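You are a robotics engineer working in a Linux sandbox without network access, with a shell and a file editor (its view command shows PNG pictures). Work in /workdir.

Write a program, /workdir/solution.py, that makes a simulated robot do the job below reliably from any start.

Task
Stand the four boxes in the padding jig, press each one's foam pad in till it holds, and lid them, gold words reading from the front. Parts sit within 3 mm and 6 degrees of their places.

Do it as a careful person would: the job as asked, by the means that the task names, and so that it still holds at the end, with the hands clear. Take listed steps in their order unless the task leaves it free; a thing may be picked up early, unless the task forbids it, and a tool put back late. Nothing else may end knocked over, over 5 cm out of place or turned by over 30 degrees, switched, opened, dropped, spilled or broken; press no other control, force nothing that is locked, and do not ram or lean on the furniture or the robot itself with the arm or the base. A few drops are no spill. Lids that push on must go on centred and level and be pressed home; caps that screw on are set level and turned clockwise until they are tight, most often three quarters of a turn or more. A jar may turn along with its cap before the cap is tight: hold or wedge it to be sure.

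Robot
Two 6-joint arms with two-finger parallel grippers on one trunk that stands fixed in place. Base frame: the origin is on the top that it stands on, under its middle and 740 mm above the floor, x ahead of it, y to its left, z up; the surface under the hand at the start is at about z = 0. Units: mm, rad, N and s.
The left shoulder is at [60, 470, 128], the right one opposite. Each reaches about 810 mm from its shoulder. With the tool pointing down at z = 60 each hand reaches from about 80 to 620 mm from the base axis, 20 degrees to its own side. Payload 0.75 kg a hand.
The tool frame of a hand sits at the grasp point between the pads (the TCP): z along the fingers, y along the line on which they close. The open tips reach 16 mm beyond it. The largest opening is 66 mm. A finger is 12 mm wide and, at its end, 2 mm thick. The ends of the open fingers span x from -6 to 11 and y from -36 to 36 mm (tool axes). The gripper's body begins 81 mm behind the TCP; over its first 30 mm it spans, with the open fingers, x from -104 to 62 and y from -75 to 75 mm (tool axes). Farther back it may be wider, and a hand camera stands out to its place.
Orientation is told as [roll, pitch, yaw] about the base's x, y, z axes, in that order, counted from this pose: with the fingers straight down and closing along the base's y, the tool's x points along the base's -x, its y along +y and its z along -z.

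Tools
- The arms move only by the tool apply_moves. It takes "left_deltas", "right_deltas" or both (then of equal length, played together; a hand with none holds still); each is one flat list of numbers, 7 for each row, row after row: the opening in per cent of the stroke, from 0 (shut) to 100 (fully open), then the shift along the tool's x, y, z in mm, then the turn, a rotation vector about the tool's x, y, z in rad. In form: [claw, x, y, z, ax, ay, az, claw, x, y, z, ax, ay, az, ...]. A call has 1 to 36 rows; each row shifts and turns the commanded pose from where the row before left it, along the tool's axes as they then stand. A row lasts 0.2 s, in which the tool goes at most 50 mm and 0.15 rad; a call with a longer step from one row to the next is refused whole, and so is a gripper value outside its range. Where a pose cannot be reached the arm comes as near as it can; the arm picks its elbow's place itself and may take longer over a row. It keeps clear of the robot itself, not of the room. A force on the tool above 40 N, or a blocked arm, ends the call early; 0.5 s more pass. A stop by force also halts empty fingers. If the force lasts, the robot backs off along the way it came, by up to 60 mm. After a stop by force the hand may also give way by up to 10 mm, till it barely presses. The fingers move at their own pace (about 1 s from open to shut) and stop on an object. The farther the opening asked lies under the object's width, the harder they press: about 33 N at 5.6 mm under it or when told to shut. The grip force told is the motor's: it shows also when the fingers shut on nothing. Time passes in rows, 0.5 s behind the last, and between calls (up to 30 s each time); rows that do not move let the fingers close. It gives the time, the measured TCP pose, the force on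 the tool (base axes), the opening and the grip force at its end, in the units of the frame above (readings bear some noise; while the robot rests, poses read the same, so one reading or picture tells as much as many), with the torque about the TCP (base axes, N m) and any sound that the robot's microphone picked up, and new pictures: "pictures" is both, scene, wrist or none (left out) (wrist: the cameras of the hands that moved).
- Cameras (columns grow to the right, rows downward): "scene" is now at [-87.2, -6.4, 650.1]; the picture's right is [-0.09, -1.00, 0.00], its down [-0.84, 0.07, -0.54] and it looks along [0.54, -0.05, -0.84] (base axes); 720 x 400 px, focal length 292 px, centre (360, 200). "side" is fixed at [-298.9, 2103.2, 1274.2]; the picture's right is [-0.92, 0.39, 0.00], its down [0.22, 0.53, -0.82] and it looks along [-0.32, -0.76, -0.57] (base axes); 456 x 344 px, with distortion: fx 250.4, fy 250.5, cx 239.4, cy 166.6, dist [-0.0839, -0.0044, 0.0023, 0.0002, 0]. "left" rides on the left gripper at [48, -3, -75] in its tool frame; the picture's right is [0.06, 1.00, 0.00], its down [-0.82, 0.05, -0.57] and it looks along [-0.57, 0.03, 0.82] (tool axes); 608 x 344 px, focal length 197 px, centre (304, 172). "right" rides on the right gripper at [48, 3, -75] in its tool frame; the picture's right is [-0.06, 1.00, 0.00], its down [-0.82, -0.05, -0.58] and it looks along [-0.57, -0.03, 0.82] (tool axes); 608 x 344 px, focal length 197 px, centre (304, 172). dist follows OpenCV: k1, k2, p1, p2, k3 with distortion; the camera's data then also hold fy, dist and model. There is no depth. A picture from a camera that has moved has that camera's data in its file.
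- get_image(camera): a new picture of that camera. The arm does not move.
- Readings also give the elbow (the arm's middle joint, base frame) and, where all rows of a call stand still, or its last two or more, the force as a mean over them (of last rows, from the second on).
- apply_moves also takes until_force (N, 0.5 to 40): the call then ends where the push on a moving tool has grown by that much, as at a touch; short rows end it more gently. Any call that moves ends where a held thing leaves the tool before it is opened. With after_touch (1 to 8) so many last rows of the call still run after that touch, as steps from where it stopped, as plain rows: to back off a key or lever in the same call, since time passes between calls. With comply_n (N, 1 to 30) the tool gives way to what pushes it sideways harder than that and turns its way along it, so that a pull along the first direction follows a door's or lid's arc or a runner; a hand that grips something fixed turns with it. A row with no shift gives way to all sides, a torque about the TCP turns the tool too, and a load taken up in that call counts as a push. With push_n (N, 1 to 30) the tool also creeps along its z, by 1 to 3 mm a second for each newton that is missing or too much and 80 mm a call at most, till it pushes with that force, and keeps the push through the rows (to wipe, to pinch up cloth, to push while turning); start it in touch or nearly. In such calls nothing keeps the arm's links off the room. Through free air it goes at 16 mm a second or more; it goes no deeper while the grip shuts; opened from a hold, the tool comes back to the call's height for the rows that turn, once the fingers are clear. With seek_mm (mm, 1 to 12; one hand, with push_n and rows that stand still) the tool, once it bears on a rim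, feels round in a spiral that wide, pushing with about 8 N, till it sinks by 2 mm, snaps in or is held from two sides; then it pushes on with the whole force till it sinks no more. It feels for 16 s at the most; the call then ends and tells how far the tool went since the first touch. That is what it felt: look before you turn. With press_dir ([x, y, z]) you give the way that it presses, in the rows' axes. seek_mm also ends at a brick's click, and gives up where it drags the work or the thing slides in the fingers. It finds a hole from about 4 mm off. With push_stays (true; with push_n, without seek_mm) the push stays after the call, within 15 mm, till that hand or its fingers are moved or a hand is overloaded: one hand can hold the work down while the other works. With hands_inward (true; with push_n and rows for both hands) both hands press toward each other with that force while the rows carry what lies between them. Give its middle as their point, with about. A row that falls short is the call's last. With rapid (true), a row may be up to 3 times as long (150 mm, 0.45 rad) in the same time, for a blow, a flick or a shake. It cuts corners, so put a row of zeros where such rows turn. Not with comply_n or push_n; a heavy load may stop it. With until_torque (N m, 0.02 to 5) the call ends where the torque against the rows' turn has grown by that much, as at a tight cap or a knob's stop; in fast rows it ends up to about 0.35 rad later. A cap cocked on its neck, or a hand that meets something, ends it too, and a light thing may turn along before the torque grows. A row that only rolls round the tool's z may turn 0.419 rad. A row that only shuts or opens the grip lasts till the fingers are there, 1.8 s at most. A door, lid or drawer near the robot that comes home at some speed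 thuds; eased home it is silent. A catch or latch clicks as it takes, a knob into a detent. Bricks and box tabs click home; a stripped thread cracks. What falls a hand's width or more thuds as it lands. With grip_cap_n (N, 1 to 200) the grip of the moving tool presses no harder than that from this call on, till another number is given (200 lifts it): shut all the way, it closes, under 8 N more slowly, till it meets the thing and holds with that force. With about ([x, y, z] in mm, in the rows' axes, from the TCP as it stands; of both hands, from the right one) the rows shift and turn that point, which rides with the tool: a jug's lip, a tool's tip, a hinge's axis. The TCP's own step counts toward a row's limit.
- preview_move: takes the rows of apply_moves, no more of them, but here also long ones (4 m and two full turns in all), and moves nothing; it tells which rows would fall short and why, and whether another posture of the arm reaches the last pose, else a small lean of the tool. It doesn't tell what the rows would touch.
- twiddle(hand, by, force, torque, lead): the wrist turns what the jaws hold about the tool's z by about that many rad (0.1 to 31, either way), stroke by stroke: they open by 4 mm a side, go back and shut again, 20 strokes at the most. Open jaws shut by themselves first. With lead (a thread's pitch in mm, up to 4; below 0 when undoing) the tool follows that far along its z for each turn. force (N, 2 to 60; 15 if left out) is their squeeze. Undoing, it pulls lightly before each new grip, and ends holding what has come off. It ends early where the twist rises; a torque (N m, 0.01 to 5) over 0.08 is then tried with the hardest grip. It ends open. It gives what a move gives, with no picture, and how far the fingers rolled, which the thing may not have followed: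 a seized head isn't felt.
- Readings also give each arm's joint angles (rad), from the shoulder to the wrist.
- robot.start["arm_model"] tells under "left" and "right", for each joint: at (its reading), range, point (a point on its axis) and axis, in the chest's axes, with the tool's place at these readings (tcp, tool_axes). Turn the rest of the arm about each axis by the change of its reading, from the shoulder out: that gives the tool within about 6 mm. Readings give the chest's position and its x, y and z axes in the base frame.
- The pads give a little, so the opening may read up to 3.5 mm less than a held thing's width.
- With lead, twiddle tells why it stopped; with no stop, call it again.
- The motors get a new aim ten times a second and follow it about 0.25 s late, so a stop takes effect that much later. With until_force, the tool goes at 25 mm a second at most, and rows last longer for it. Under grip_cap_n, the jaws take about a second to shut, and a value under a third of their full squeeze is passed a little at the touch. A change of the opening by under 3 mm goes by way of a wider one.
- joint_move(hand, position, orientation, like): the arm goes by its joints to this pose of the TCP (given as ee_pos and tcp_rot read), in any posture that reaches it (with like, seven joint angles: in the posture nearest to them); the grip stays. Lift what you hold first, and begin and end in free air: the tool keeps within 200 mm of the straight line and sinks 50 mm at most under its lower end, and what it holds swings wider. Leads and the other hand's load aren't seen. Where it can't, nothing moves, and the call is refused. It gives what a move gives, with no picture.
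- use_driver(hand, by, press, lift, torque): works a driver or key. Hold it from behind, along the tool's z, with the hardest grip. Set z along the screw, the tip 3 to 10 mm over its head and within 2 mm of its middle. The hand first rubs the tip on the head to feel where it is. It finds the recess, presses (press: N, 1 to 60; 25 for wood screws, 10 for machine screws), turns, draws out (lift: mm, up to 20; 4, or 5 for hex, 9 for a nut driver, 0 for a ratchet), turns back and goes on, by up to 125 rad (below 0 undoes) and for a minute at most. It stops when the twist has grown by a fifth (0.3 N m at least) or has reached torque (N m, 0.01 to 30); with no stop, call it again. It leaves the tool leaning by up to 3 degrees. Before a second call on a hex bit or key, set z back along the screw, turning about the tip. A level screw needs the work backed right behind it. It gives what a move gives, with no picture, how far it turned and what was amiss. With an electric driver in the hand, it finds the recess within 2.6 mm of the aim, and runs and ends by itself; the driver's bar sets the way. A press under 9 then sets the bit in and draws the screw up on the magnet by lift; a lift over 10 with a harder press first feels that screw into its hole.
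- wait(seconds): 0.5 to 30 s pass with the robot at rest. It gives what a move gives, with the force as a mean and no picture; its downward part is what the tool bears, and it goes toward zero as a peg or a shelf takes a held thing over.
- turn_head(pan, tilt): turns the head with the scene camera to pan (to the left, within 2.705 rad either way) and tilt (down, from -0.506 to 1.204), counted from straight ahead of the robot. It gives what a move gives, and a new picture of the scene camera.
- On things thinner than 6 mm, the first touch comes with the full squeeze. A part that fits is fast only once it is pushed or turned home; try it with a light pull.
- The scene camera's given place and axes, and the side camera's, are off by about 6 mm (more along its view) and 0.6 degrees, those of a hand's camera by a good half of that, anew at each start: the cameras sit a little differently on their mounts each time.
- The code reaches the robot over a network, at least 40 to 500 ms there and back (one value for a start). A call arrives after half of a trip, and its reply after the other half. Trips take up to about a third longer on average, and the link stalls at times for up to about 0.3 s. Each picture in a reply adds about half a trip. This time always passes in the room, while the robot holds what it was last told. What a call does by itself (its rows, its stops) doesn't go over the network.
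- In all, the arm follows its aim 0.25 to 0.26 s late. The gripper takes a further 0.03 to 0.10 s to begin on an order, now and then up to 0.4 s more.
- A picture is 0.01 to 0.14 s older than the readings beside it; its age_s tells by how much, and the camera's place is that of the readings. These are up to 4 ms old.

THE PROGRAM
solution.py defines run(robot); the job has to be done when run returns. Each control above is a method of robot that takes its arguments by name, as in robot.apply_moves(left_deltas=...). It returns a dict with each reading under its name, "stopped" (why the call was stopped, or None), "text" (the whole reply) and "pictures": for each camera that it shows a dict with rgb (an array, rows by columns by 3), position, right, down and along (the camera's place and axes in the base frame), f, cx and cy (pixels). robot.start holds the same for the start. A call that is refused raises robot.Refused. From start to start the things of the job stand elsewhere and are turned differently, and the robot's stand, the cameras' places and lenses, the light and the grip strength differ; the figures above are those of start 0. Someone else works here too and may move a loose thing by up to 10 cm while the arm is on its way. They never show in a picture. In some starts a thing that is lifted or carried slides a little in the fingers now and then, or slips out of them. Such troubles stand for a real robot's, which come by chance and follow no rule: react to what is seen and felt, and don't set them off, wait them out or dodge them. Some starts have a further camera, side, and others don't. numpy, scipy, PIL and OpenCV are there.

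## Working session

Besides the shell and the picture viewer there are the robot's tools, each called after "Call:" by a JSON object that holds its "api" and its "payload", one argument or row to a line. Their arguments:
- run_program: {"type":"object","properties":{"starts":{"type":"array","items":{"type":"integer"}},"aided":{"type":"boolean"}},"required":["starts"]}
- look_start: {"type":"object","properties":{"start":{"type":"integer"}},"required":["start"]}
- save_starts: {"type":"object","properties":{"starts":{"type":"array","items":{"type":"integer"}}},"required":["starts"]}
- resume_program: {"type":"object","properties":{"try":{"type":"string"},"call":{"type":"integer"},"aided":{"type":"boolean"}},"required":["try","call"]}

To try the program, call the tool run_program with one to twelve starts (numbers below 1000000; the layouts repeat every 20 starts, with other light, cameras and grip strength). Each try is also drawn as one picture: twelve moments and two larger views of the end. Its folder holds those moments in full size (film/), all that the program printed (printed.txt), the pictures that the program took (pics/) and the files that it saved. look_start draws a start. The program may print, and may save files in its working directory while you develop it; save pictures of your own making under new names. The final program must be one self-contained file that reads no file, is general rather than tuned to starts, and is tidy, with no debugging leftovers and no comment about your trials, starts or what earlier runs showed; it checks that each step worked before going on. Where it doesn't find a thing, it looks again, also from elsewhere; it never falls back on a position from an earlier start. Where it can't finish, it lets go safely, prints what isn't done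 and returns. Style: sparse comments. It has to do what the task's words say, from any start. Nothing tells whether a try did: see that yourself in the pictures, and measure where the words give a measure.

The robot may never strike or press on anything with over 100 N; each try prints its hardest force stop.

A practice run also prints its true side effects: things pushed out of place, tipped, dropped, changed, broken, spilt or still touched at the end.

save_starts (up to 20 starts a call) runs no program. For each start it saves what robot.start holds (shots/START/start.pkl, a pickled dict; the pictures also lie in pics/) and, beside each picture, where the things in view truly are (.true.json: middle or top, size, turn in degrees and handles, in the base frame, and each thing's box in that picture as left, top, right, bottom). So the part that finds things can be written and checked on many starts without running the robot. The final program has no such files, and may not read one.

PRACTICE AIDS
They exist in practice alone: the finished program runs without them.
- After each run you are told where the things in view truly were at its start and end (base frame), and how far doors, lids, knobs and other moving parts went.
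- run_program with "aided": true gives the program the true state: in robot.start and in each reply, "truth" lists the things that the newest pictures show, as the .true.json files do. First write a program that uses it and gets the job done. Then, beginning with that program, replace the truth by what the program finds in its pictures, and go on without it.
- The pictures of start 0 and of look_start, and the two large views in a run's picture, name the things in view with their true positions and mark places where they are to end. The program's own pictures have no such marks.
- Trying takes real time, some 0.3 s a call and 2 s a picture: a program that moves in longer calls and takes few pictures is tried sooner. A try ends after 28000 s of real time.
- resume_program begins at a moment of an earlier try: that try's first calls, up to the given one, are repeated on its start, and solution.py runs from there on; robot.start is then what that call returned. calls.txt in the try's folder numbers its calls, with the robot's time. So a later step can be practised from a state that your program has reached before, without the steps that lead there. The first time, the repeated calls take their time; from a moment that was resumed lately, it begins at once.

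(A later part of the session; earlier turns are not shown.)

```bash
cd /workdir; cat dev/p5_hand.py dev/p6_bench.py
```

```text
# ---------------------------------------------------------------- hands

STROKE = 66.0
TIP = 16.0
# Joint travel that ends each approach, so that friction always holds the arm back the same way.
RUN_UP = np.array([30, 45, 40, 30, -30, 45]) / 1000
ERROR_WEIGHTS = np.array([0.008, 0.01, 0.01, 0.025, 0.025, 0.04, 6, 6, 2.5]) ** 2
# A finger's outline: x, the distance outward from its pad, z.
FINGER = np.array([(-1.5, -0.3, 16.5), (10, -0.3, 16.5), (10, 2.2, 16.5), (17.3, 17.8, -25), (26, 22.5, -44.5),
                   (23, 23.5, -57), (-3, -0.3, 8), (-19.3, 4, -40), (-26, 5.5, -58)])
# The rail, the camera, the bracket opposite to it, the fingers' roots and the wrist.
BODY = np.vstack([list(product(*ranges)) for ranges in (
    ((-35, 0, 35), range(-75, 76, 25), (-81, -112)), ((48, 63), (-14, 14), (-73, -100)),
    ((-60, -85, -106), (-26, 0, 26), (-98, -148)), ((-27, 27), (-58, -35, 35, 58), (-55,)),
    ((-35, 35), (-35, 35), (-160, -220)))])


class Trouble(Exception):
    """A step didn't go as planned."""


def finger_points(opening, back=(0, 4, 8, 14, 22, 32, 45, 60)):
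    return np.array([(x, s * (opening / 2 + y), TIP - b) for s in (-1, 1) for b in back
                     for y in (0, 2 + 0.43 * min(b, 50)) for x in np.linspace(-3 - 0.3 * b, 11 + 0.2 * b, 4)])


def downward(yaw, tilt=0.0):
    """Fingers down; a positive tilt lowers the camera's side."""
    return turn(Z * yaw) @ DOWN @ turn(-Y * tilt)


class Hand:
    """An arm. Poses are true ones, in the bench's frame, but for `read` and `command`."""

    def __init__(self, robot, side):
        self.robot, self.side = robot, side
        start = robot.start
        self.chain = Chain(start['arm_model'][side], frame(np.array(start['chest axes']).T, start['chest position']))
        self.shoulder = carry(self.chain.chest, self.chain.points[1])
        self.camera = None
        self.error = np.zeros(9)
        self.lag = np.array([0, 3, 6, -3, 2, -2]) / 1000
        self.opening = STROKE
        self.load, self.grip, self.seen_from = None, np.eye(4), None
        self.parked = self.synced = False
        self.heard = ''
        self.note(start)
        self.command = self.read

    def note(self, reply):
        side = self.side
        R = Rotation.from_euler('xyz', reply[side + '_tcp_rot']).as_matrix()
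        self.read = frame(R @ DOWN, reply[side + '_ee_pos'])
        self.q = np.array(reply[side + '_joint angles'])[JOINTS]
        self.width = reply[side + '_gripper_width']
        self.picture = (reply.get('pictures') or {}).get(side)
        self.heard += reply.get('heard') or ''
        self.reply = reply
        if self.load:
            self.load.pose = self.pose @ self.grip

    def sensitivity(self, q):
        return np.c_[self.chain.forward(q)[1], np.eye(6, 3)]

    @property
    def pose(self):
        return nudged(self.read, self.sensitivity(self.q) @ self.error)

    def learn(self, pose):
        """Explains a seen pose of the tool by the least change of joint offsets."""
        H = self.sensitivity(self.q)
        miss = gap(self.read, pose) - H @ self.error
        self.error += ERROR_WEIGHTS * (H.T @ np.linalg.solve((H * ERROR_WEIGHTS) @ H.T, miss))
        self.seen_from = pose

    def solve(self, goal):
        q = np.array([0, 0.1, 1.3, 0, 1.6, 0])
        wrist = goal[:3, 3] - 200 * goal[:3, 2] - self.shoulder
        q[0] = np.arctan2(wrist[1], wrist[0]) * self.chain.axes[0, 2]
        T, J, _ = self.chain.forward(q)
        twist = T[:3, :3].T @ goal[:3, :3]
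        q[5] = np.arctan2(twist[1, 0] - twist[0, 1], twist[0, 0] + twist[1, 1]) * (J[3:, 5] @ T[:3, 2])
        return self.chain.inverse(goal, q)

    def ease(self, goal):
        """How comfortably the arm reaches a pose; below 0 it doesn't."""
        q, error = self.solve(self.order_for(goal))
        room = np.minimum(q - self.chain.limits[:, 0], self.chain.limits[:, 1] - q) - 0.17
        return -1 if error > 0.5 else min(room.min(), q[2] - 0.36, q[4] - 0.3)

    def order_for(self, goal):
        return nudged(goal, -self.sensitivity(self.solve(goal)[0]) @ (self.error + np.r_[self.lag, 0, 0, 0]))

    def route(self, a, b):
        """Poses on a straight line, the tool turning the way that its joints allow."""
        qa, qb = self.solve(a)[0], self.solve(b)[0]
        middle = self.chain.forward((qa + qb) / 2)[0]
        span = max(np.linalg.norm(gap(a, b)[:3]) / 40, 2 * np.linalg.norm(gap(a, middle)[3:]) / 0.13)
        count = int(span + 2.5)
        pace = np.minimum(np.minimum(np.arange(count) + 1, count - np.arange(count)), 2)
        poses = []
        for t in np.cumsum(pace)[:-1] / pace.sum():
            R = self.chain.forward(qa + t * (qb - qa))[0][:3, :3]
            poses.append(frame(R, a[:3, 3] + t * (b[:3, 3] - a[:3, 3])))
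        return poses + [b]

    def play(self, orders, **options):
        """Moves through commanded poses. Tells whether the arm went all the way."""
        rows = []
        for order in orders:
            step = gap(self.command, order)
            count = int(max(np.linalg.norm(step[:3]) / 48, np.linalg.norm(step[3:]) / 0.145)) + 1
            for _ in range(count):
                new = nudged(self.command, step / count)
                d = inv(self.command) @ new
                rows.append(([100 * self.opening / STROKE, *d[:3, 3], *turn_of(d[:3, :3])], new))
                self.command = new
        self.parked = False
        pictures = options.pop('pictures', 'none')
        for i in range(0, len(rows), 36):
            deltas = [float(v) for row, _ in rows[i:i + 36] for v in row]
            last = i + 36 >= len(rows)
            self.note(self.robot.apply_moves(**{self.side + '_deltas': deltas}, **options,
                                             pictures=pictures if last else 'none'))
            short = any('out of reach' in key for key in self.reply)
            if short or self.reply['stopped'] or 'push_n' in options:
                self.command = self.read
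                self.synced = False
            if self.load and ('left the tool' in (self.reply['stopped'] or '') or not self.holds()):
                raise Trouble(f'the {self.let_go()} slipped out of the fingers')
            if short or self.reply['stopped']:
                return False
        return True

    def holds(self):
        return abs(self.width + 1 - abs(self.grip[1, :3]) @ self.load.size) < 4

    def let_go(self):
        part, self.load = self.load, None
        part.held, part.slack = False, 2.0
        return part

    def shift(self, d, rows=1, **options):
        return self.play([shifted(self.command, np.multiply(d, (i + 1) / rows)) for i in range(rows)], **options)

    def jump(self, order):
        """Goes to a commanded pose by the joints, which also makes the command known again."""
        like = np.insert(self.solve(order)[0], 2, 0)
        angles = Rotation.from_matrix(order[:3, :3] @ DOWN).as_euler('xyz')
        self.note(self.robot.joint_move(hand=self.side, position=order[:3, 3].tolist(),
                                        orientation=angles.tolist(), like=like.tolist()))
        self.command, self.synced = order, True

    def approach(self, goal, via=(), **options):
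        """Comes down on a pose, and learns how far the joints trail."""
        if not self.synced:
            self.jump(self.command)
        order = self.order_for(goal)
        above = self.chain.forward(self.solve(order)[0] - RUN_UP)[0]
        above = nudged(order, gap(self.chain.forward(self.solve(order)[0])[0], above))
        orders, at = [], self.command
        for stop in [self.order_for(pose) for pose in via] + [above]:
            orders += self.route(at, stop)
            at = stop
        orders += [nudged(above, gap(above, order) * t) for t in (0, 0.25, 0.5, 0.75, 1, 1)]
        if not self.play(orders, **options):
            raise Trouble(f'the {self.side} arm was held up')
        lag = np.linalg.solve(self.chain.forward(self.q)[1], gap(order, self.read))
        self.lag += 0.35 * (np.clip(lag, -0.04, 0.04) - self.lag)

    def set_opening(self, opening, force=200, **options):
        self.opening = float(np.clip(opening, 0, STROKE))
        self.play([self.command], grip_cap_n=force, **options)

    def fresh_picture(self):
        if self.picture is None:
            self.play([self.command], pictures='wrist')
        return self.picture

    def calibrate(self):
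        """Finds the camera's place on the hand from the edges of the open fingers."""
        view = View(self.fresh_picture())
        view.classes[..., DARK] = ramp(view.rgb.max(2), 105, 70) * (1 - view.classes[..., :DARK].sum(2))
        given, best = view.pose, 0.6
        for guess in np.vstack([np.zeros(3), 4 * np.eye(3), -4 * np.eye(3)]):
            fingers = Fingers(self.read, STROKE)
            view.pose = shifted(given, guess)
            fit_edges(view, [fingers], np.array([3, 3, 3, 0.006, 0.006, 0.006]), (12, 8, 5, 3, 2))
            if fingers.found > best:
                best, self.camera = fingers.found, inv(self.read) @ view.pose
            if best > 0.88:
                break
        return best > 0.8

    def view(self):
        view = View(self.fresh_picture())
        pose = self.pose
        view.pose = pose @ self.camera
        h, w = view.shape
        for s in (-1, 1):
            uv = view.project(carry(pose, (FINGER + Y * self.width / 2) * (1, s, 1)))
            base = np.vstack([uv[[4, -1]], (w * (0.5 + s), uv[4, 1]), (w * (0.5 + s), 2 * h)])
            for outline in (uv, base):
                cv2.fillConvexPoly(view.blind, cv2.convexHull(outline.round().astype(np.int32)), 1)
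        view.blind = cv2.dilate(view.blind, np.ones((7, 7)))
        return view


# ---------------------------------------------------------------- the bench

HEAD_POSES = [(0, 1.05), (0.3, 1.15), (-0.3, 1.15), (0, 0.9)]
PARK = np.array([230, 450, 260])
ON_BENCH = np.array([1, 1, 0, 0, 0, 0.017])
IN_HAND = np.array([0, 0.3, 0, 0.003, 0, 0.004])
SLIDING = np.array([1, 0, 1, 0, 0.04, 0])


def squared(grip):
    """The nearest pose in which a part lies flat between the fingers."""
    across = grip[:3, np.argmax(abs(grip[1, :3]))]
    return frame(turn(np.cross(across * np.sign(across[1]), Y)) @ grip[:3, :3], grip[:3, 3] * (1, 0, 1))


class Bench:
    """What is known of the things, and the moves that keep clear of them."""

    def __init__(self, robot):
        self.robot = robot
        self.hands = [Hand(robot, side) for side in ('left', 'right')]
        self.jig = self.leaflet = None
        self.loose, self.placed = [], []

    @property
    def things(self):
        return ([self.jig] if self.jig else []) + self.loose + self.placed

    def clearance(self, points, but=()):
        gaps = [part.distance(points).min() for part in self.things if part not in but and not part.held]
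        return min(gaps + [self.headroom(points)])

    def headroom(self, points):
        """The least distance to what stands tall: the leaflet and the robot's mast."""
        room = np.linalg.norm(points[:, :2], axis=1).min() - 35
        return min(room, self.leaflet.distance(points).min()) if self.leaflet else room

    def raised(self, hand, pose, toward):
        """The pose, lifted clear of what stands on the way to another."""
        hanging = CORNERS * hand.load.half if hand.load else np.zeros((0, 3))
        points = np.vstack([finger_points(hand.opening), BODY, carry(hand.grip, hanging)])
        way = np.linspace(pose[:3, 3], toward[:3, 3], 12) * (1, 1, 0)
        tops = [part.corners()[:, 2].max() for part in self.things if not part.held and part.distance(way).min() < 100]
        return shifted(pose, Z * max(0, max(tops + [20]) + 26 - carry(pose, points)[:, 2].min()))

    def travel(self, hand, goal, **options):
        """Takes the hand to a pose: up, across and down."""
        self.make_way(hand)
        start, via = hand.pose, []
        if np.linalg.norm(gap(start, goal) * (1, 1, 0, 60, 60, 60)) > 15:
            a, b = self.raised(hand, start, goal), self.raised(hand, goal, start)
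            ways = [[a, b]]
            for y, x in product((0, 100), (280, 220)):
                middle = (x, (a[1, 3] + b[1, 3]) / 2 + y * np.sign(hand.shoulder[1]), max(a[2, 3], b[2, 3], 110))
                ways.append([a, frame(a[:3, :3], middle), frame(b[:3, :3], middle), b])
            best = -np.inf
            for way in ways:
                room = min(self.headroom(carry(T, BODY)) for u, v in zip(way, way[1:]) for T in hand.route(u, v))
                if room > best + 3:
                    best, via = room, way
                if best > 15:
                    break
            via = via[:-1] if b[2, 3] - goal[2, 3] < 12 else via
        hand.approach(goal, via, **options)

    def make_way(self, hand):
        for other in self.hands:
            if other is not hand and not other.parked and self.jig:
                self.park(other)

    def park(self, hand, **options):
        goal = frame(DOWN, PARK * (1, np.sign(hand.shoulder[1]), 1))
        up = self.raised(hand, hand.pose, goal)
        back = frame(up[:3, :3], (np.clip(up[0, 3], 200, 300), goal[1, 3] * 0.6, max(up[2, 3], 170)))
        hand.approach(goal, [up, back], **options)
        hand.parked = True

    def wanted(self):
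        done = [(part.style, part.kind) for part in self.placed]
        return {key: 2 - done.count(key) for key in SIZES if key[0]}

    def survey(self):
        """Finds the loose parts with the head's camera, from more than one angle if need be."""
        for hand in self.hands:
            if not hand.parked:
                self.park(hand)
        best = -np.inf
        for pan, tilt in HEAD_POSES:
            view = View(self.robot.turn_head(pan=pan, tilt=tilt)['pictures']['scene'])
            self.jig = self.jig or find_jig(view)
            self.leaflet = self.leaflet or find_leaflet(view)
            if self.jig is None:
                continue
            parts = find_parts(view, [self.jig] + self.placed, self.leaflet)
            keys = [(part.style, part.kind) for part in parts]
            wrong = sum(abs(keys.count(key) - count) for key, count in self.wanted().items())
            if -wrong > best:
                best, self.loose = -wrong, parts
            if wrong == 0 and self.leaflet:
                break
        if self.jig is None:
            raise Trouble('the jig was not found')

    def look(self, hand):
        """Fits the hand's pose, its load and the things near it to the hand's picture."""
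        view = hand.view()
        pose = hand.pose
        moved = 400 if hand.seen_from is None else np.linalg.norm(gap(hand.seen_from, pose) * (1, 1, 1, 99, 99, 99))
        parts = [part for part in self.things if np.linalg.norm(part.p - pose[:3, 3]) < 260 or part is self.jig]
        if hand.load:
            hand.load.pose = pose @ squared(hand.grip)
        before = [part.pose for part in parts]
        for part in self.things:
            part.shown = part.found = 0.0
            part.basis = pose[:3, :3] if part.held else np.eye(3)
            part.spread = IN_HAND + part.slack * SLIDING if part.held else part.slack * ON_BENCH
        self.jig.spread = np.zeros(6)
        if moved > 60:
            aim_view(view, parts, 28)
        spread = np.clip(moved / 40, 1, 8) * np.array([1, 1, 1, 0.006, 0.006, 0.006])
        rough = moved > 60 or any(part.held and part.slack > 1.5 for part in parts)
        fit_edges(view, parts, spread, (10, 6, 4, 2.5, 2) if rough else (5, 3, 2, 2))
        sure = sum(part.shown * part.found for part in parts if not part.held and part.found > 0.5) > 25
        if hand.load:
            if hand.load.found > 0.5:
                hand.grip, hand.load.slack = hand.camera @ inv(view.pose) @ hand.load.pose, 1.0
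        if sure:
            hand.learn(view.pose @ inv(hand.camera))
        for part, old in zip(parts, before):
            if part.held:
                part.pose = hand.pose @ hand.grip
            elif not sure or part.found < 0.6 or part.shown < 25:
                part.pose = old
            elif part.shown > 50:
                part.slack = 0.4
        return view if sure else None
```

```bash
cd /workdir; cat dev/p7_plan.py dev/p8_job.py; cat dev/harness.py; cat solution.py; cat dev/build.py
```

```text
# ---------------------------------------------------------------- planning

GRIP_DEPTH = {('ring', 'box'): 17, ('earring', 'box'): 13, ('ring', 'pad'): 7, ('earring', 'pad'): 7,
              ('ring', 'lid'): 13, ('earring', 'lid'): 10}
WIDEST_GRIP = 57


class Move:
    """A part's way from where it lies to a goal; grasp is the tool's pose in the part's frame."""

    def __init__(self, hand, part, grasp, opening, goal, score):
        self.hand, self.part, self.grasp, self.opening = hand, part, grasp, opening
        self.goal, self.score = goal, score


def closing_axes(part):
    return [(s * axis, width) for axis, width in zip(part.R.T, part.size) for s in (1, -1)
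            if width < WIDEST_GRIP and abs(axis[2]) < 0.6]


def heading(axis):
    """The tool's yaw that closes the fingers along an axis."""
    return np.arctan2(axis[1], axis[0]) - np.pi / 2


def variants(part, pose):
    """The poses that are as good as the given one."""
    count = 1 if part.kind == 'lid' else 4 if (part.style, part.kind) == ('ring', 'box') else 2
    return [pose @ frame(turn(Z * 2 * np.pi * i / count)) for i in range(count)]


class Planner(Bench):
    def grasps(self, part):
        """For each side the freest grasp from above: its score, the grasp and the opening."""
        k = np.argmax(abs(part.R[2]))
        top = part.p[2] + part.half[k] / abs(part.R[2, k])
        deepest = GRIP_DEPTH[part.style, part.kind] if part.upright else min(14, part.size[k] - 6)
        found = []
        for axis, width in closing_axes(part):
            R = downward(heading(axis))
            reach = abs(R[:, 0] @ part.R) @ part.half - 12
            width += abs(axis[2]) * part.size[k]
            best = -np.inf, None, None
            for along, depth, (play, side) in product(
                    (0, 0.5, -0.5, 1, -1), {deepest: 0, min(deepest, 8): 0},
                    ((7, 0), (5, 2), (5, -2), (5, 3.3), (5, -3.3), (3, 0), (2, 0))):
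                opening = min(STROKE, width + 2 * play)
                T = frame(R, (*part.p[:2], top - depth + TIP)) @ frame(p=(along * reach - 2, side, 0))
                cost = 1.5 * abs(along) + 0.1 * (deepest - depth)
                if 4 - cost > best[0]:
                    score = min(self.clearance(carry(T, finger_points(opening))), 4) - cost
                    best = max(best, (score, inv(part.pose) @ T, opening), key=lambda option: option[0])
            found.append(best)
        return found

    def comfort(self, hand, pose, part, lift=62):
        """Below 0 where the hand can't work at a pose; up to 2 where it has room to spare."""
        body = carry(pose, BODY)
        room = min(self.clearance(body, [part]), body[:, 2].min() - 8) - 4
        if room < 0 or np.linalg.norm(pose[:2, 3] - 200 * pose[:2, 2] - hand.shoulder[:2]) > 590:
            return -1
        ease = min(hand.ease(pose), hand.ease(shifted(pose, Z * lift)))
        return -1 if ease < 0 else min(ease / 0.25, 1) + min(room / 20, 1)

    def moves(self, part, goals, hands=None, grasps=None):
        """The ways to take a part from above and to put it at one of the goals, the best first."""
        found = []
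        for (score, grasp, opening), hand in product(grasps or self.grasps(part), hands or self.hands):
            start = self.comfort(hand, part.pose @ grasp, part)
            if start < 0 or score < -1.5:
                continue
            for goal in goals:
                end = goal @ inv(squared(inv(grasp)))
                there = self.comfort(hand, end, part, 95 - end[2, 3]) if end[2, 2] < -0.75 else -1
                if there >= 0:
                    outward = unit(goal[:2, 3] - self.jig.p[:2]) @ end[:2, 0]
                    found.append(Move(hand, part, grasp, opening, goal, score + start + there + 0.5 * outward))
        return sorted(found, key=lambda move: -move.score)

    def spots(self, part, hands, near):
        """Free places on the bench that the hands reach, the best first."""
        grid = np.array([(x, y, 5.0) for x in range(110, 420, 10) for y in range(-330, 331, 10)])
        room = np.min([other.distance(grid) for other in self.things if other is not part], 0)
        merit = np.minimum(room, 85) - 0.04 * np.linalg.norm(grid - near, axis=1) - 0.25 * abs(grid[:, 0] - 230).clip(60)
        for hand in hands:
            reach = np.linalg.norm(grid[:, :2] - hand.shoulder[:2], axis=1)
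            merit -= 0.3 * abs(reach - 380).clip(110) + 1e3 * ((reach > 560) | (reach < 200))
        for _ in range(10):
            best = merit.argmax()
            if merit[best] > -500:
                yield grid[best]
            merit[np.linalg.norm(grid - grid[best], axis=1) < 35] = -np.inf

    def fits(self, part, pose, tool):
        """Whether a part and the open fingers round it have room at a pose."""
        points = np.vstack([carry(pose, part.edges[::4, :3]), carry(tool, finger_points(STROKE))])
        return self.clearance(points, [part]) > 7

    def shunts(self, part, hands, near, away=False):
        """Moves of the first hand that put a part on a free place which all the hands reach."""
        grasps = [option for option in self.grasps(part) if self.comfort(hands[0], part.pose @ option[1], part) >= 0]
        level = np.round(turn(-Z * heading(closing_axes(part)[0][0])) @ part.R)
        for spot, yaw in product(self.spots(part, hands, near), (0, 2, 1, 3, 0.5, 2.5, 1.5, 3.5)) if grasps else ():
            pose = lying(part, turn(Z * yaw * np.pi / 2) @ level, spot)
            if not away or abs(spot[1]) > 160:
                moves = self.moves(part, [pose], hands[:1], grasps)
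                yield from [move for move in moves if self.fits(part, pose, pose @ move.grasp)][:1]

    def relay(self, part, goals):
        """A move after which the part can go on, or else one that makes room for that."""
        start = part.pose
        far, near = sorted(self.hands, key=lambda hand: -np.linalg.norm(goals[0][:3, 3] - hand.shoulder))
        for hands in ([near], [far, near]) if part.upright else ([near], [far]):
            for move in self.shunts(part, hands, part.p):
                part.pose = move.goal
                goes_on = self.moves(part, goals, [near]) if part.upright else self.turn_over(part)
                part.pose = start
                if goes_on:
                    return move
        for other in sorted(self.loose, key=lambda other: np.linalg.norm(other.p - (150, 0, 0))):
            for hand in self.hands if other is not part and abs(other.p[1]) < 160 else ():
                for move in self.shunts(other, [hand], other.p, away=True):
                    return move
        raise Trouble(f'found no way to move the {part}')

    def turning_grasps(self, part):
        """Grasps for a quarter turn toward upright: grasp, opening, the turn's axis and how far to turn."""
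        up = part.R[:, 2]
        if abs(up[2]) < 0.5 and abs(np.cross(up, Z) @ part.R) @ part.size > WIDEST_GRIP:
            for score, grasp, opening in self.grasps(part):
                if abs(grasp[2, 1]) > 0.9 and score > 0:
                    yield grasp, opening, unit(np.cross(up, Z)), 50 * DEG
            return
        for (first, last), (axis, width), rise, back in product(
                ((-30, 60), (-30, 52), (-30, 45), (45, -30)), closing_axes(part), (0, 0.55), (10, 15)):
            about = -axis * np.sign(last - first)
            if abs(up[2]) > 0.5 or np.cross(about, up)[2] > 0.8:
                R, rising = downward(heading(axis), first * DEG), np.cross(Z, about)
                length, height = (abs(d @ part.R) @ part.half for d in (rising, Z))
                T = frame(R, part.p + rising * rise * length - back * R[:, 2] - 3 * R[:, 0])
                opening = min(STROKE, width + 16)
                fingers = carry(T, finger_points(opening))
                balance = np.arctan2(length, height * (1.3 if abs(up[2]) > 0.5 and part.mouth else 1))
                if (abs(last - first) * DEG > balance + 0.15 and fingers[:, 2].min() > 3
                        and self.clearance(fingers) > 3):
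                    yield inv(part.pose) @ T, opening, about, abs(last - first) * DEG

    def turn_over(self, part):
        """A move that sets a part down past its balance, and the pose that it then settles in."""
        best = None
        for grasp, opening, about, angle in self.turning_grasps(part):
            for hand in self.hands:
                start = self.comfort(hand, part.pose @ grasp, part)
                for spot, yaw in product(list(self.spots(part, [hand], part.p))[:4], range(8)) if start >= 0 else ():
                    swing = turn(Z * yaw * np.pi / 4)
                    goal = lying(part, swing @ turn(about * angle) @ part.R, spot)
                    rest = swing @ turn(about * np.pi / 2) @ part.R
                    corners = CORNERS * part.half
                    edge = corners[np.argsort(carry(goal, corners)[:, 2])[:2]].mean(0)
                    rest = lying(part, rest, carry(goal, edge) - rest @ edge)
                    tool = goal @ grasp
                    if carry(tool, finger_points(STROKE))[:, 2].min() > 3 and self.fits(part, rest, tool):
                        there = self.comfort(hand, tool, part)
                        score = start + there - 0.1 * min(yaw, 8 - yaw)
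                        if there >= 0 and (best is None or score > best[0].score):
                            best = Move(hand, part, grasp, opening, goal, score), rest
                        if best and best[0].score > 3.2:
                            return best
        return best


# ---------------------------------------------------------------- the job

SQUEEZE = {'box': 14, 'lid': 14, 'pad': 8}


class Job(Planner):
    def begin(self):
        for hand in self.hands:
            hand.set_opening(STROKE, pictures='wrist')
            calibrated = hand.calibrate()
            self.park(hand, pictures='wrist')
            if not (calibrated or hand.calibrate()):
                raise Trouble(f'the {hand.side} fingers were not seen')
        self.survey()

    def above(self, part, grasp, height):
        """The grasp's pose, raised till the fingertips are that high over the part."""
        pose = part.pose @ grasp
        tips = carry(pose, finger_points(STROKE))[:, 2].min()
        return shifted(pose, Z * (part.corners()[:, 2].max() + height - tips))

    def sight(self, hand, part):
        view = self.look(hand)
        if view is None or part.found < 0.6:
            raise Trouble(f'the {part} is not where it was')
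        return view

    def inspect(self, part, goals):
        """Takes a close look at a part, and at the way its top is turned."""
        ways = self.moves(part, goals) if part.upright else []
        looks = [(move.score, move.hand, move.grasp) for move in ways[:1]] or [
            (self.comfort(hand, part.pose @ grasp, part) + hand.ease(part.pose @ grasp), hand, grasp)
            for hand in self.hands for _, grasp, _ in self.grasps(part)]
        score, hand, grasp = max(looks, key=lambda look: look[0])
        if score < 0:
            raise Trouble(f'the {part} is out of reach')
        hand.opening = STROKE
        self.travel(hand, self.above(part, grasp, 42), pictures='wrist')
        view = self.sight(hand, part)
        if part.kind != 'box' and part.upright:
            fit, pose = read_marks(view, part)
            print(f'marks {part} {fit:.2f}')
            part.pose = pose
        part.checked = True

    def pick(self, move):
        hand, part = move.hand, move.part
        hand.opening = move.opening
        if np.linalg.norm(gap(hand.pose, self.above(part, move.grasp, 42)) * (1, 1, 1, 60, 60, 60)) > 25:
            self.travel(hand, self.above(part, move.grasp, 42), pictures='wrist')
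            self.sight(hand, part)
        room = self.clearance(carry(part.pose @ move.grasp, finger_points(move.opening)))
        for _ in range(6):
            hand.approach(self.above(part, move.grasp, 9), pictures='wrist')
            self.sight(hand, part)
            miss = gap(hand.pose, part.pose @ move.grasp)
            if np.linalg.norm(miss[:2]) < np.clip(0.45 * room, 0.7, 2) and np.linalg.norm(miss[3:]) < 1.5 * DEG:
                break
        if not hand.shift(Z * miss[2], 4, until_force=14):
            raise Trouble(f'the fingers met something at the {part}')
        hand.set_opening(0, SQUEEZE[part.kind])
        hand.load, hand.grip, part.held, part.slack = part, squared(inv(hand.pose) @ part.pose), True, 2.0
        hand.shift(Z * 30, 3, pictures='wrist')
        self.look(hand)

    def line_up(self, hand, goal, tolerance, tries=6):
        """Brings the load to a pose, by sight."""
        self.travel(hand, shifted(goal(), 12 * Z) @ inv(hand.grip), pictures='wrist')
        self.look(hand)
        for _ in range(tries):
            hand.approach(goal() @ inv(hand.grip), pictures='wrist')
            self.look(hand)
            miss = gap(hand.load.pose, goal())
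            if np.linalg.norm(miss[:2]) < tolerance and np.linalg.norm(miss[3:]) < 1.2 * tolerance * DEG:
                break
        return miss

    def set_down(self, move, rest):
        """Puts the load on the bench; it comes to lie at rest."""
        hand, part = move.hand, move.part
        self.travel(hand, shifted(move.goal, 16 * Z) @ inv(hand.grip), pictures='wrist')
        self.look(hand)
        off = (part.p - move.goal[:3, 3]) * (1, 1, 0)
        hand.shift(-Z * (part.corners()[:, 2].min() + 2), 4, until_force=7)
        hand.let_go()
        hand.set_opening(STROKE, 5)
        part.pose = shifted(rest, off)
        if abs(hand.pose[2, 1]) > 0.3:
            hand.shift(-25 * unit(hand.pose[:3, 2] * (1, 1, 0)), 3)
        hand.shift(Z * 35, 2)

    def fetch(self, part, goal):
        """Rights a part, hands it across if need be, and picks it up for its goal."""
        for _ in range(8):
            goals = variants(part, goal)
            if not part.checked:
                self.inspect(part, goals)
            if part.upright:
                moves = self.moves(part, goals)
                if moves:
                    self.pick(moves[0])
                    return moves[0]
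            move, rest = (not part.upright and self.turn_over(part)) or (self.relay(part, goals), None)
            self.pick(move)
            self.set_down(move, move.goal if rest is None else rest)
            part.checked &= rest is None
        raise Trouble(f'could not take up the {part}')

    def seat(self, pocket):
        style, x, y = pocket
        height = self.jig.half[2] - POCKET_DEPTH + SIZES[style, 'box'][2] / 2
        return self.jig.pose @ frame(p=(x, y, height))

    def settle(self, part, pose):
        self.loose.remove(part)
        self.placed.append(part)
        part.pose = pose

    def stand_box(self, box, pocket):
        move = self.fetch(box, self.seat(pocket))
        hand = move.hand
        self.line_up(hand, lambda: shifted(move.goal, Z * (POCKET_DEPTH + 5)), 1.0)
        hand.shift(Z * (move.goal[2, 3] - box.p[2] - 2), 4, until_force=9, pictures='wrist')
        self.look(hand)
        print('box in', gap(move.goal, box.pose))
        hand.let_go()
        hand.set_opening(62)
        self.settle(box, move.goal)
        hand.shift(Z * 45, 3, pictures='wrist')
        self.sight(hand, box)


import sys,pickle,os,traceback,time
sys.path.insert(0,'/workdir/dev')
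import sol
from sol import *
np.set_printoptions(precision=2,suppress=True,linewidth=200)
import builtins
def print(*a,**k):
    if os.path.basename(os.path.dirname(os.getcwd()))=='runs' or QUIET[0]:
        with open('log.txt','a') as f: builtins.print(*a,file=f,**k)
    else: builtins.print(*a,**k)
QUIET=[False]
sol.print=print
class Spy:
    def __init__(s,robot): QUIET[0]=True; s.r=robot; s.start=robot.start; s.Refused=robot.Refused; s.n=0; s.truth=None
    def __getattr__(s,name):
        if name.startswith('__'): raise AttributeError(name)
        f=getattr(s.r,name)
        def g(**k):
            r=f(**k); s.n+=1
            if r.get('truth'): s.truth=r['truth']
            extra={a:b for a,b in r.items() if a not in KNOWN and not a.startswith('stopped') and not a.startswith(('left_','right_')) and 'joints allow' not in a}
            o={a:b for a,b in k.items() if not a.endswith('deltas') and a not in('pictures','like','position','orientation')}
            h='left' if 'left_deltas' in k or k.get('hand')=='left' else 'right'
            if name=='apply_moves' and (o or extra or r['stopped']):
                print(f'  #{s.n}',h,o,'pos',r[h+'_ee_pos'],'F',r[h+'_ft_force'],'w',r[h+'_gripper_width'],r[h+'_grip_force'],'STOP '+str(r['stopped']) if r['stopped'] else '',extra or '')
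            elif extra and name!='preview_move': print(f'  #{s.n}',name,extra)
            return r
        return g
KNOWN={'stopped','text','t','chest position','chest axes','head pan, tilt','truth','pictures'}
def draw(view,parts,s=1.5):
    im=cv2.resize(np.clip(view.rgb[...,::-1],0,255).astype('u1'),None,fx=s,fy=s,interpolation=cv2.INTER_CUBIC)
    for p in parts:
        o=Outline(view,p,parts)
        for uv,c in zip(o.uv,o.crease):
            cv2.circle(im,tuple(((uv*s-.5)*16).astype(int)),10,(255,255,0) if p.held else (0,255,0),-1,cv2.LINE_AA,4)
    return im
LAST={}
_fit=sol.fit_edges
def fit(view,parts,*a,**k):
    _fit(view,parts,*a,**k); LAST['view'],LAST['parts']=view,parts
sol.fit_edges=fit
_look=sol.Bench.look
def look(self,hand,*a,**k):
    n=self.robot.n; p0=hand.pose
    if hand.picture is None: hand.fresh_picture(); n=self.robot.n
    if os.environ.get('KEEP','1')=='1': save(self,f'look{n:03d}',True)
    v=_look(self,hand,*a,**k); g=gap(p0,hand.pose)
    txt=' '.join(f'{p.style[:1]}{p.kind}{"*" if p.held else ""}:{p.found:.2f}/{p.shown:.0f}' for p in self.things if p.shown>8)
    print(f'  look#{n} {hand.side[0]} {"" if v else "UNSURE"} at {hand.pose[:3,3]} d {g[:3]} {g[3:]/DEG} | {txt}'+(f' | grip {hand.grip[:3,3]} {turn_of(square(hand.grip))/DEG}' if hand.load else ''))
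    im=draw(LAST['view'],LAST['parts']); cv2.putText(im,str(n),(5,500),0,.8,(0,255,255),2); cv2.imwrite(f'look{n:03d}.jpg',im)
    return v
def square(T):
    R=T[:3,:3]; return R@np.round(R).T if abs(abs(np.linalg.det(np.round(R)))-1)<.1 else R
sol.Bench.look=look
def save(job,name,pic=False):
    r=job.robot; keep=[(h.reply,h.picture) for h in job.hands]
    job.robot=None; job.n=r.n
    for h in job.hands:
        h.robot=None; h.reply={}
        if not pic: h.picture=None
    pickle.dump(job,open(name+'.pkl','wb'))
    job.robot=r
    for h,(a,b) in zip(job.hands,keep): h.robot=r; h.reply,h.picture=a,b
    if not pic: print('saved',name,'at call',r.n)
def load(path,spy):
    job=pickle.load(open(path,'rb')); job.robot=spy
    if spy: spy.n=job.n
    for h in job.hands: h.robot=spy
    return job
def truth(job,name):
    return [(t['centre'],t['yaw'],t['tilt']) for t in job.robot.truth or [] if t['name']==name]
import sys,re; sys.path.insert(0,'/workdir/dev')
from harness import *
def run(robot):
    spy=Spy(robot); job=Job(spy); L=[]
    for h in job.hands: job.park(h)
    h=job.hands[0]
    for name,c,d in(('mast',np.zeros(3),X),('mast',np.zeros(3),unit(X+Y)),('base',np.array([60,470,0]),unit(X-Y))):
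      for yaw in range(-180,180,45):
        a=frame(downward(yaw*DEG),c+d*230+Z*25); b=shifted(a,-d*220)
        if h.ease(a)<0: continue
        rows=[];at=h.command
        for o in h.route(at,a)[::-1][::4][::-1]+[b]:
            e=inv(at)@o; at=o; rows+=[100,*e[:3,3],*turn_of(e[:3,:3])]
        t=robot.preview_move(left_deltas=[float(x) for x in rows])['text']
        m=re.findall(r'short by ([\d.]+) mm',t); r=10+float(m[0]) if m else 0
        T=shifted(a,-d*(230-r)); P=carry(T,np.vstack([BODY,finger_points(66)]))
        print(name,yaw,r,round(np.linalg.norm(P[:,:2]-c[:2],axis=1).min()),round(h.ease(T),2),len(rows)//7,t[28:100])
import glob,sys
src=''.join(open(f).read() for f in sorted(glob.glob('/workdir/dev/p[0-9]_*.py'))).rstrip()+'\n'
open('/workdir/dev/sol.py','w').write(src)
if len(sys.argv)>1: open('/workdir/solution.py','w').write(src)
```

```bash
cd /workdir; cat dev/p7_job.py | head -70; cat dev/t12.py; cat dev/util.py; cat lk.sh mont.py; ls runs; nproc
```

```text
# ---------------------------------------------------------------- the job

GRIP_DEPTH = {('ring', 'box'): 17, ('earring', 'box'): 13, ('ring', 'pad'): 7, ('earring', 'pad'): 7,
              ('ring', 'lid'): 13, ('earring', 'lid'): 10}
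SQUEEZE = {'box': 14, 'lid': 14, 'pad': 6}


class Job(Bench):
    def begin(self):
        for hand in self.hands:
            hand.set_opening(STROKE)
        for hand in self.hands:
            calibrated = hand.calibrate()
            self.park(hand, pictures='wrist')
            if not (calibrated or hand.calibrate()):
                raise Trouble(f'the {hand.side} fingers were not seen')
        self.survey()

    def seat(self, pocket):
        style, x, y = pocket
        height = self.jig.half[2] - POCKET_DEPTH + SIZES[style, 'box'][2] / 2
        return self.jig.pose @ frame(p=(x, y, height))

    def pick(self, hand, part, grasp, opening=STROKE):
        """Takes the part; grasp is the tool's pose in the part's frame."""
        hand.opening = opening
        top = part.corners()[:, 2].max()
        rise = top - carry(part.pose @ grasp, finger_points(opening))[:, 2].min()
        self.travel(hand, shifted(part.pose @ grasp, Z * (rise + 45)), pictures='wrist')
        self.look(hand)
        if part.found < 0.6:
            raise Lost(f'the {part} is not where it was')
        for _ in range(4):
            hand.approach(shifted(part.pose @ grasp, Z * (rise + 9)), pictures='wrist')
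            self.look(hand)
            if part.found < 0.6:
                raise Lost(f'the {part} is not where it was')
            miss = gap(hand.pose, part.pose @ grasp)
            if np.linalg.norm(miss[:2]) < 1.5 and np.linalg.norm(miss[3:]) < 1.5 * DEG:
                break
        if not hand.shift(Z * miss[2], 5, until_force=14):
            raise Lost('the fingers met something')
        hand.set_opening(0, SQUEEZE[part.kind])
        hand.play([hand.command] * 2)
        hand.load, hand.grip, part.held, part.slack = part, squared(inv(hand.pose) @ part.pose), True, 2.0
        hand.shift(Z * 45, 3, pictures='wrist')
        self.look(hand)

    def line_up(self, hand, goal, tolerance=0.5, tries=6):
        """Brings the load to a pose, by sight."""
        self.travel(hand, shifted(goal(), 14 * Z) @ inv(hand.grip), pictures='wrist')
        self.look(hand)
        for _ in range(tries):
            hand.approach(goal() @ inv(hand.grip), pictures='wrist')
            self.look(hand)
            miss = gap(hand.load.pose, goal())
            if np.linalg.norm(miss[:2]) < tolerance and np.linalg.norm(miss[3:]) < 0.6 * DEG:
                break
        return miss

    def release(self, hand, opening):
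        part = hand.load
        hand.load, part.held, part.slack = None, False, 2.0
        hand.set_opening(opening)


from harness import *
import json
from util import truth_parts
for s in (map(int,sys.argv[1:]) if sys.argv[1:] else range(20)):
    S=pickle.load(open(f'/workdir/shots/{s}/start.pkl','rb'))
    class R: start=S
    job=Job(R); v=View(S['pictures']['scene']); job.jig=find_jig(v); job.leaflet=find_leaflet(v)
    f=f'/workdir/shots/{s}/pics/000_scene.true.json'; d=json.load(open(f)) if os.path.exists(f) else []; d=d if isinstance(d,list) else d.get('things')
    job.loose=[Part(p.style,p.kind,p.pose) for p in truth_parts(d)] or find_parts(v,[job.jig],job.leaflet)
    out=[]; t=time.time()
    for kind in('box','pad','lid'):
        for style in('ring','earring'):
            parts=sorted([p for p in job.loose if (p.style,p.kind)==(style,kind)],key=lambda p:p.p[1])
            pockets=sorted([k for k in POCKETS if k[0]==style],key=lambda k:job.seat(k)[1,3])
            for p,k in zip(parts,pockets):
                goal=shifted(job.seat(k),Z*{'box':0,'pad':20,'lid':10}[kind]); goals=variants(p,goal); txt=style[0]+kind[0]+':'
                try:
                  for i in range(6):
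                    ms=job.moves(p,goals) if p.upright else []
                    if ms:
                        m=ms[0]; c=job.clearance(carry(p.pose@m.grasp,finger_points(m.opening))); txt+=m.hand.side[0].upper()+(f'({c:.1f})' if c<3.5 else ''); break
                    m,rest=(not p.upright and job.turn_over(p)) or (job.relay(p,goals),None)
                    txt+=('t' if rest is not None else 'r' if m.part is p else 'c')+m.hand.side[0]+' '; m.part.pose=m.goal if rest is None else rest
                except Trouble as e: txt+='FAIL'
                job.settle(p,goal); out.append(txt)
    print(s,' | '.join(out),round(time.time()-t,1),flush=True)
import pickle,sys,json,glob,os,time
sys.path.insert(0,'/workdir')
from mont import mont
for _f in sorted(glob.glob('/workdir/dev/p[0-9]_*.py')): exec(compile(open(_f).read(),_f,'exec'))
np.set_printoptions(precision=2,suppress=True,linewidth=200)
def truth_parts(things):
    out=[]
    for t in things:
        w=t['name'].split()
        if w[0] not in('ring','earring'): continue
        R=turn(Z*t['yaw']*DEG)
        if t['tilt']>135: R=R@turn(Y*np.pi)
        elif t['tilt']>45: R=R@turn(Y*np.pi/2)
        out.append(Part(w[0],w[-1],frame(R,t['centre'])))
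    return out
def draw(view,parts,s=2,found=True):
    im=cv2.resize(np.clip(view.rgb[...,::-1],0,255).astype('u1'),None,fx=s,fy=s,interpolation=cv2.INTER_CUBIC)
    cs,_=cv2.findContours(cv2.resize(view.blind,None,fx=s,fy=s),cv2.RETR_LIST,cv2.CHAIN_APPROX_SIMPLE); cv2.drawContours(im,cs,-1,(255,0,255),1)
    for p in parts:
        o=Outline(view,p,parts)
        for uv,c in zip(o.uv,o.crease):
            cv2.circle(im,tuple(((uv*s-.5)*16).astype(int)),12,(255,255,0) if c else (0,255,0),-1,cv2.LINE_AA,4)
    return im
def read_tcp(r,h): return frame(Rotation.from_euler('xyz',r[h+'_tcp_rot']).as_matrix()@DOWN,r[h+'_ee_pos'])
#!/bin/bash
# usage: lk.sh run cols scale n...
r=$(ls -d /workdir/runs/$1* | head -1); c=$2; s=$3; shift 3; f=""
for n in "$@"; do f="$f $r/look$(printf %03d $n).jpg"; done
cd /workdir; rm -f view/a.png; python3 mont.py $c $s $f
import sys,cv2,numpy as np
def mont(ims,cols=2,out='view/a.png',scale=1.0):
    ims=[cv2.resize(i,None,fx=scale,fy=scale,interpolation=cv2.INTER_CUBIC) if scale!=1 else i for i in ims]
    H=max(i.shape[0] for i in ims);W=max(i.shape[1] for i in ims)
    rows=(len(ims)+cols-1)//cols
    M=np.zeros((rows*H,cols*W,3),np.uint8)
    for k,i in enumerate(ims): M[k//cols*H:k//cols*H+i.shape[0],k%cols*W:k%cols*W+i.shape[1]]=i
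    cv2.imwrite('/workdir/'+out,M)
if __name__=='__main__':
    cols=int(sys.argv[1]); sc=float(sys.argv[2])
    mont([cv2.imread(f) for f in sys.argv[3:]],cols,scale=sc)
002_start8
003_start0
004_start20
004_start21
004_start22
004_start23
004_start24
004_start25
004_start26
004_start27
004_start28
004_start29
005_start0
006_start0
007_start4
008_start0
009_start0
010_start0
011_start6
012_start0
013_start6
014_start6
2
```

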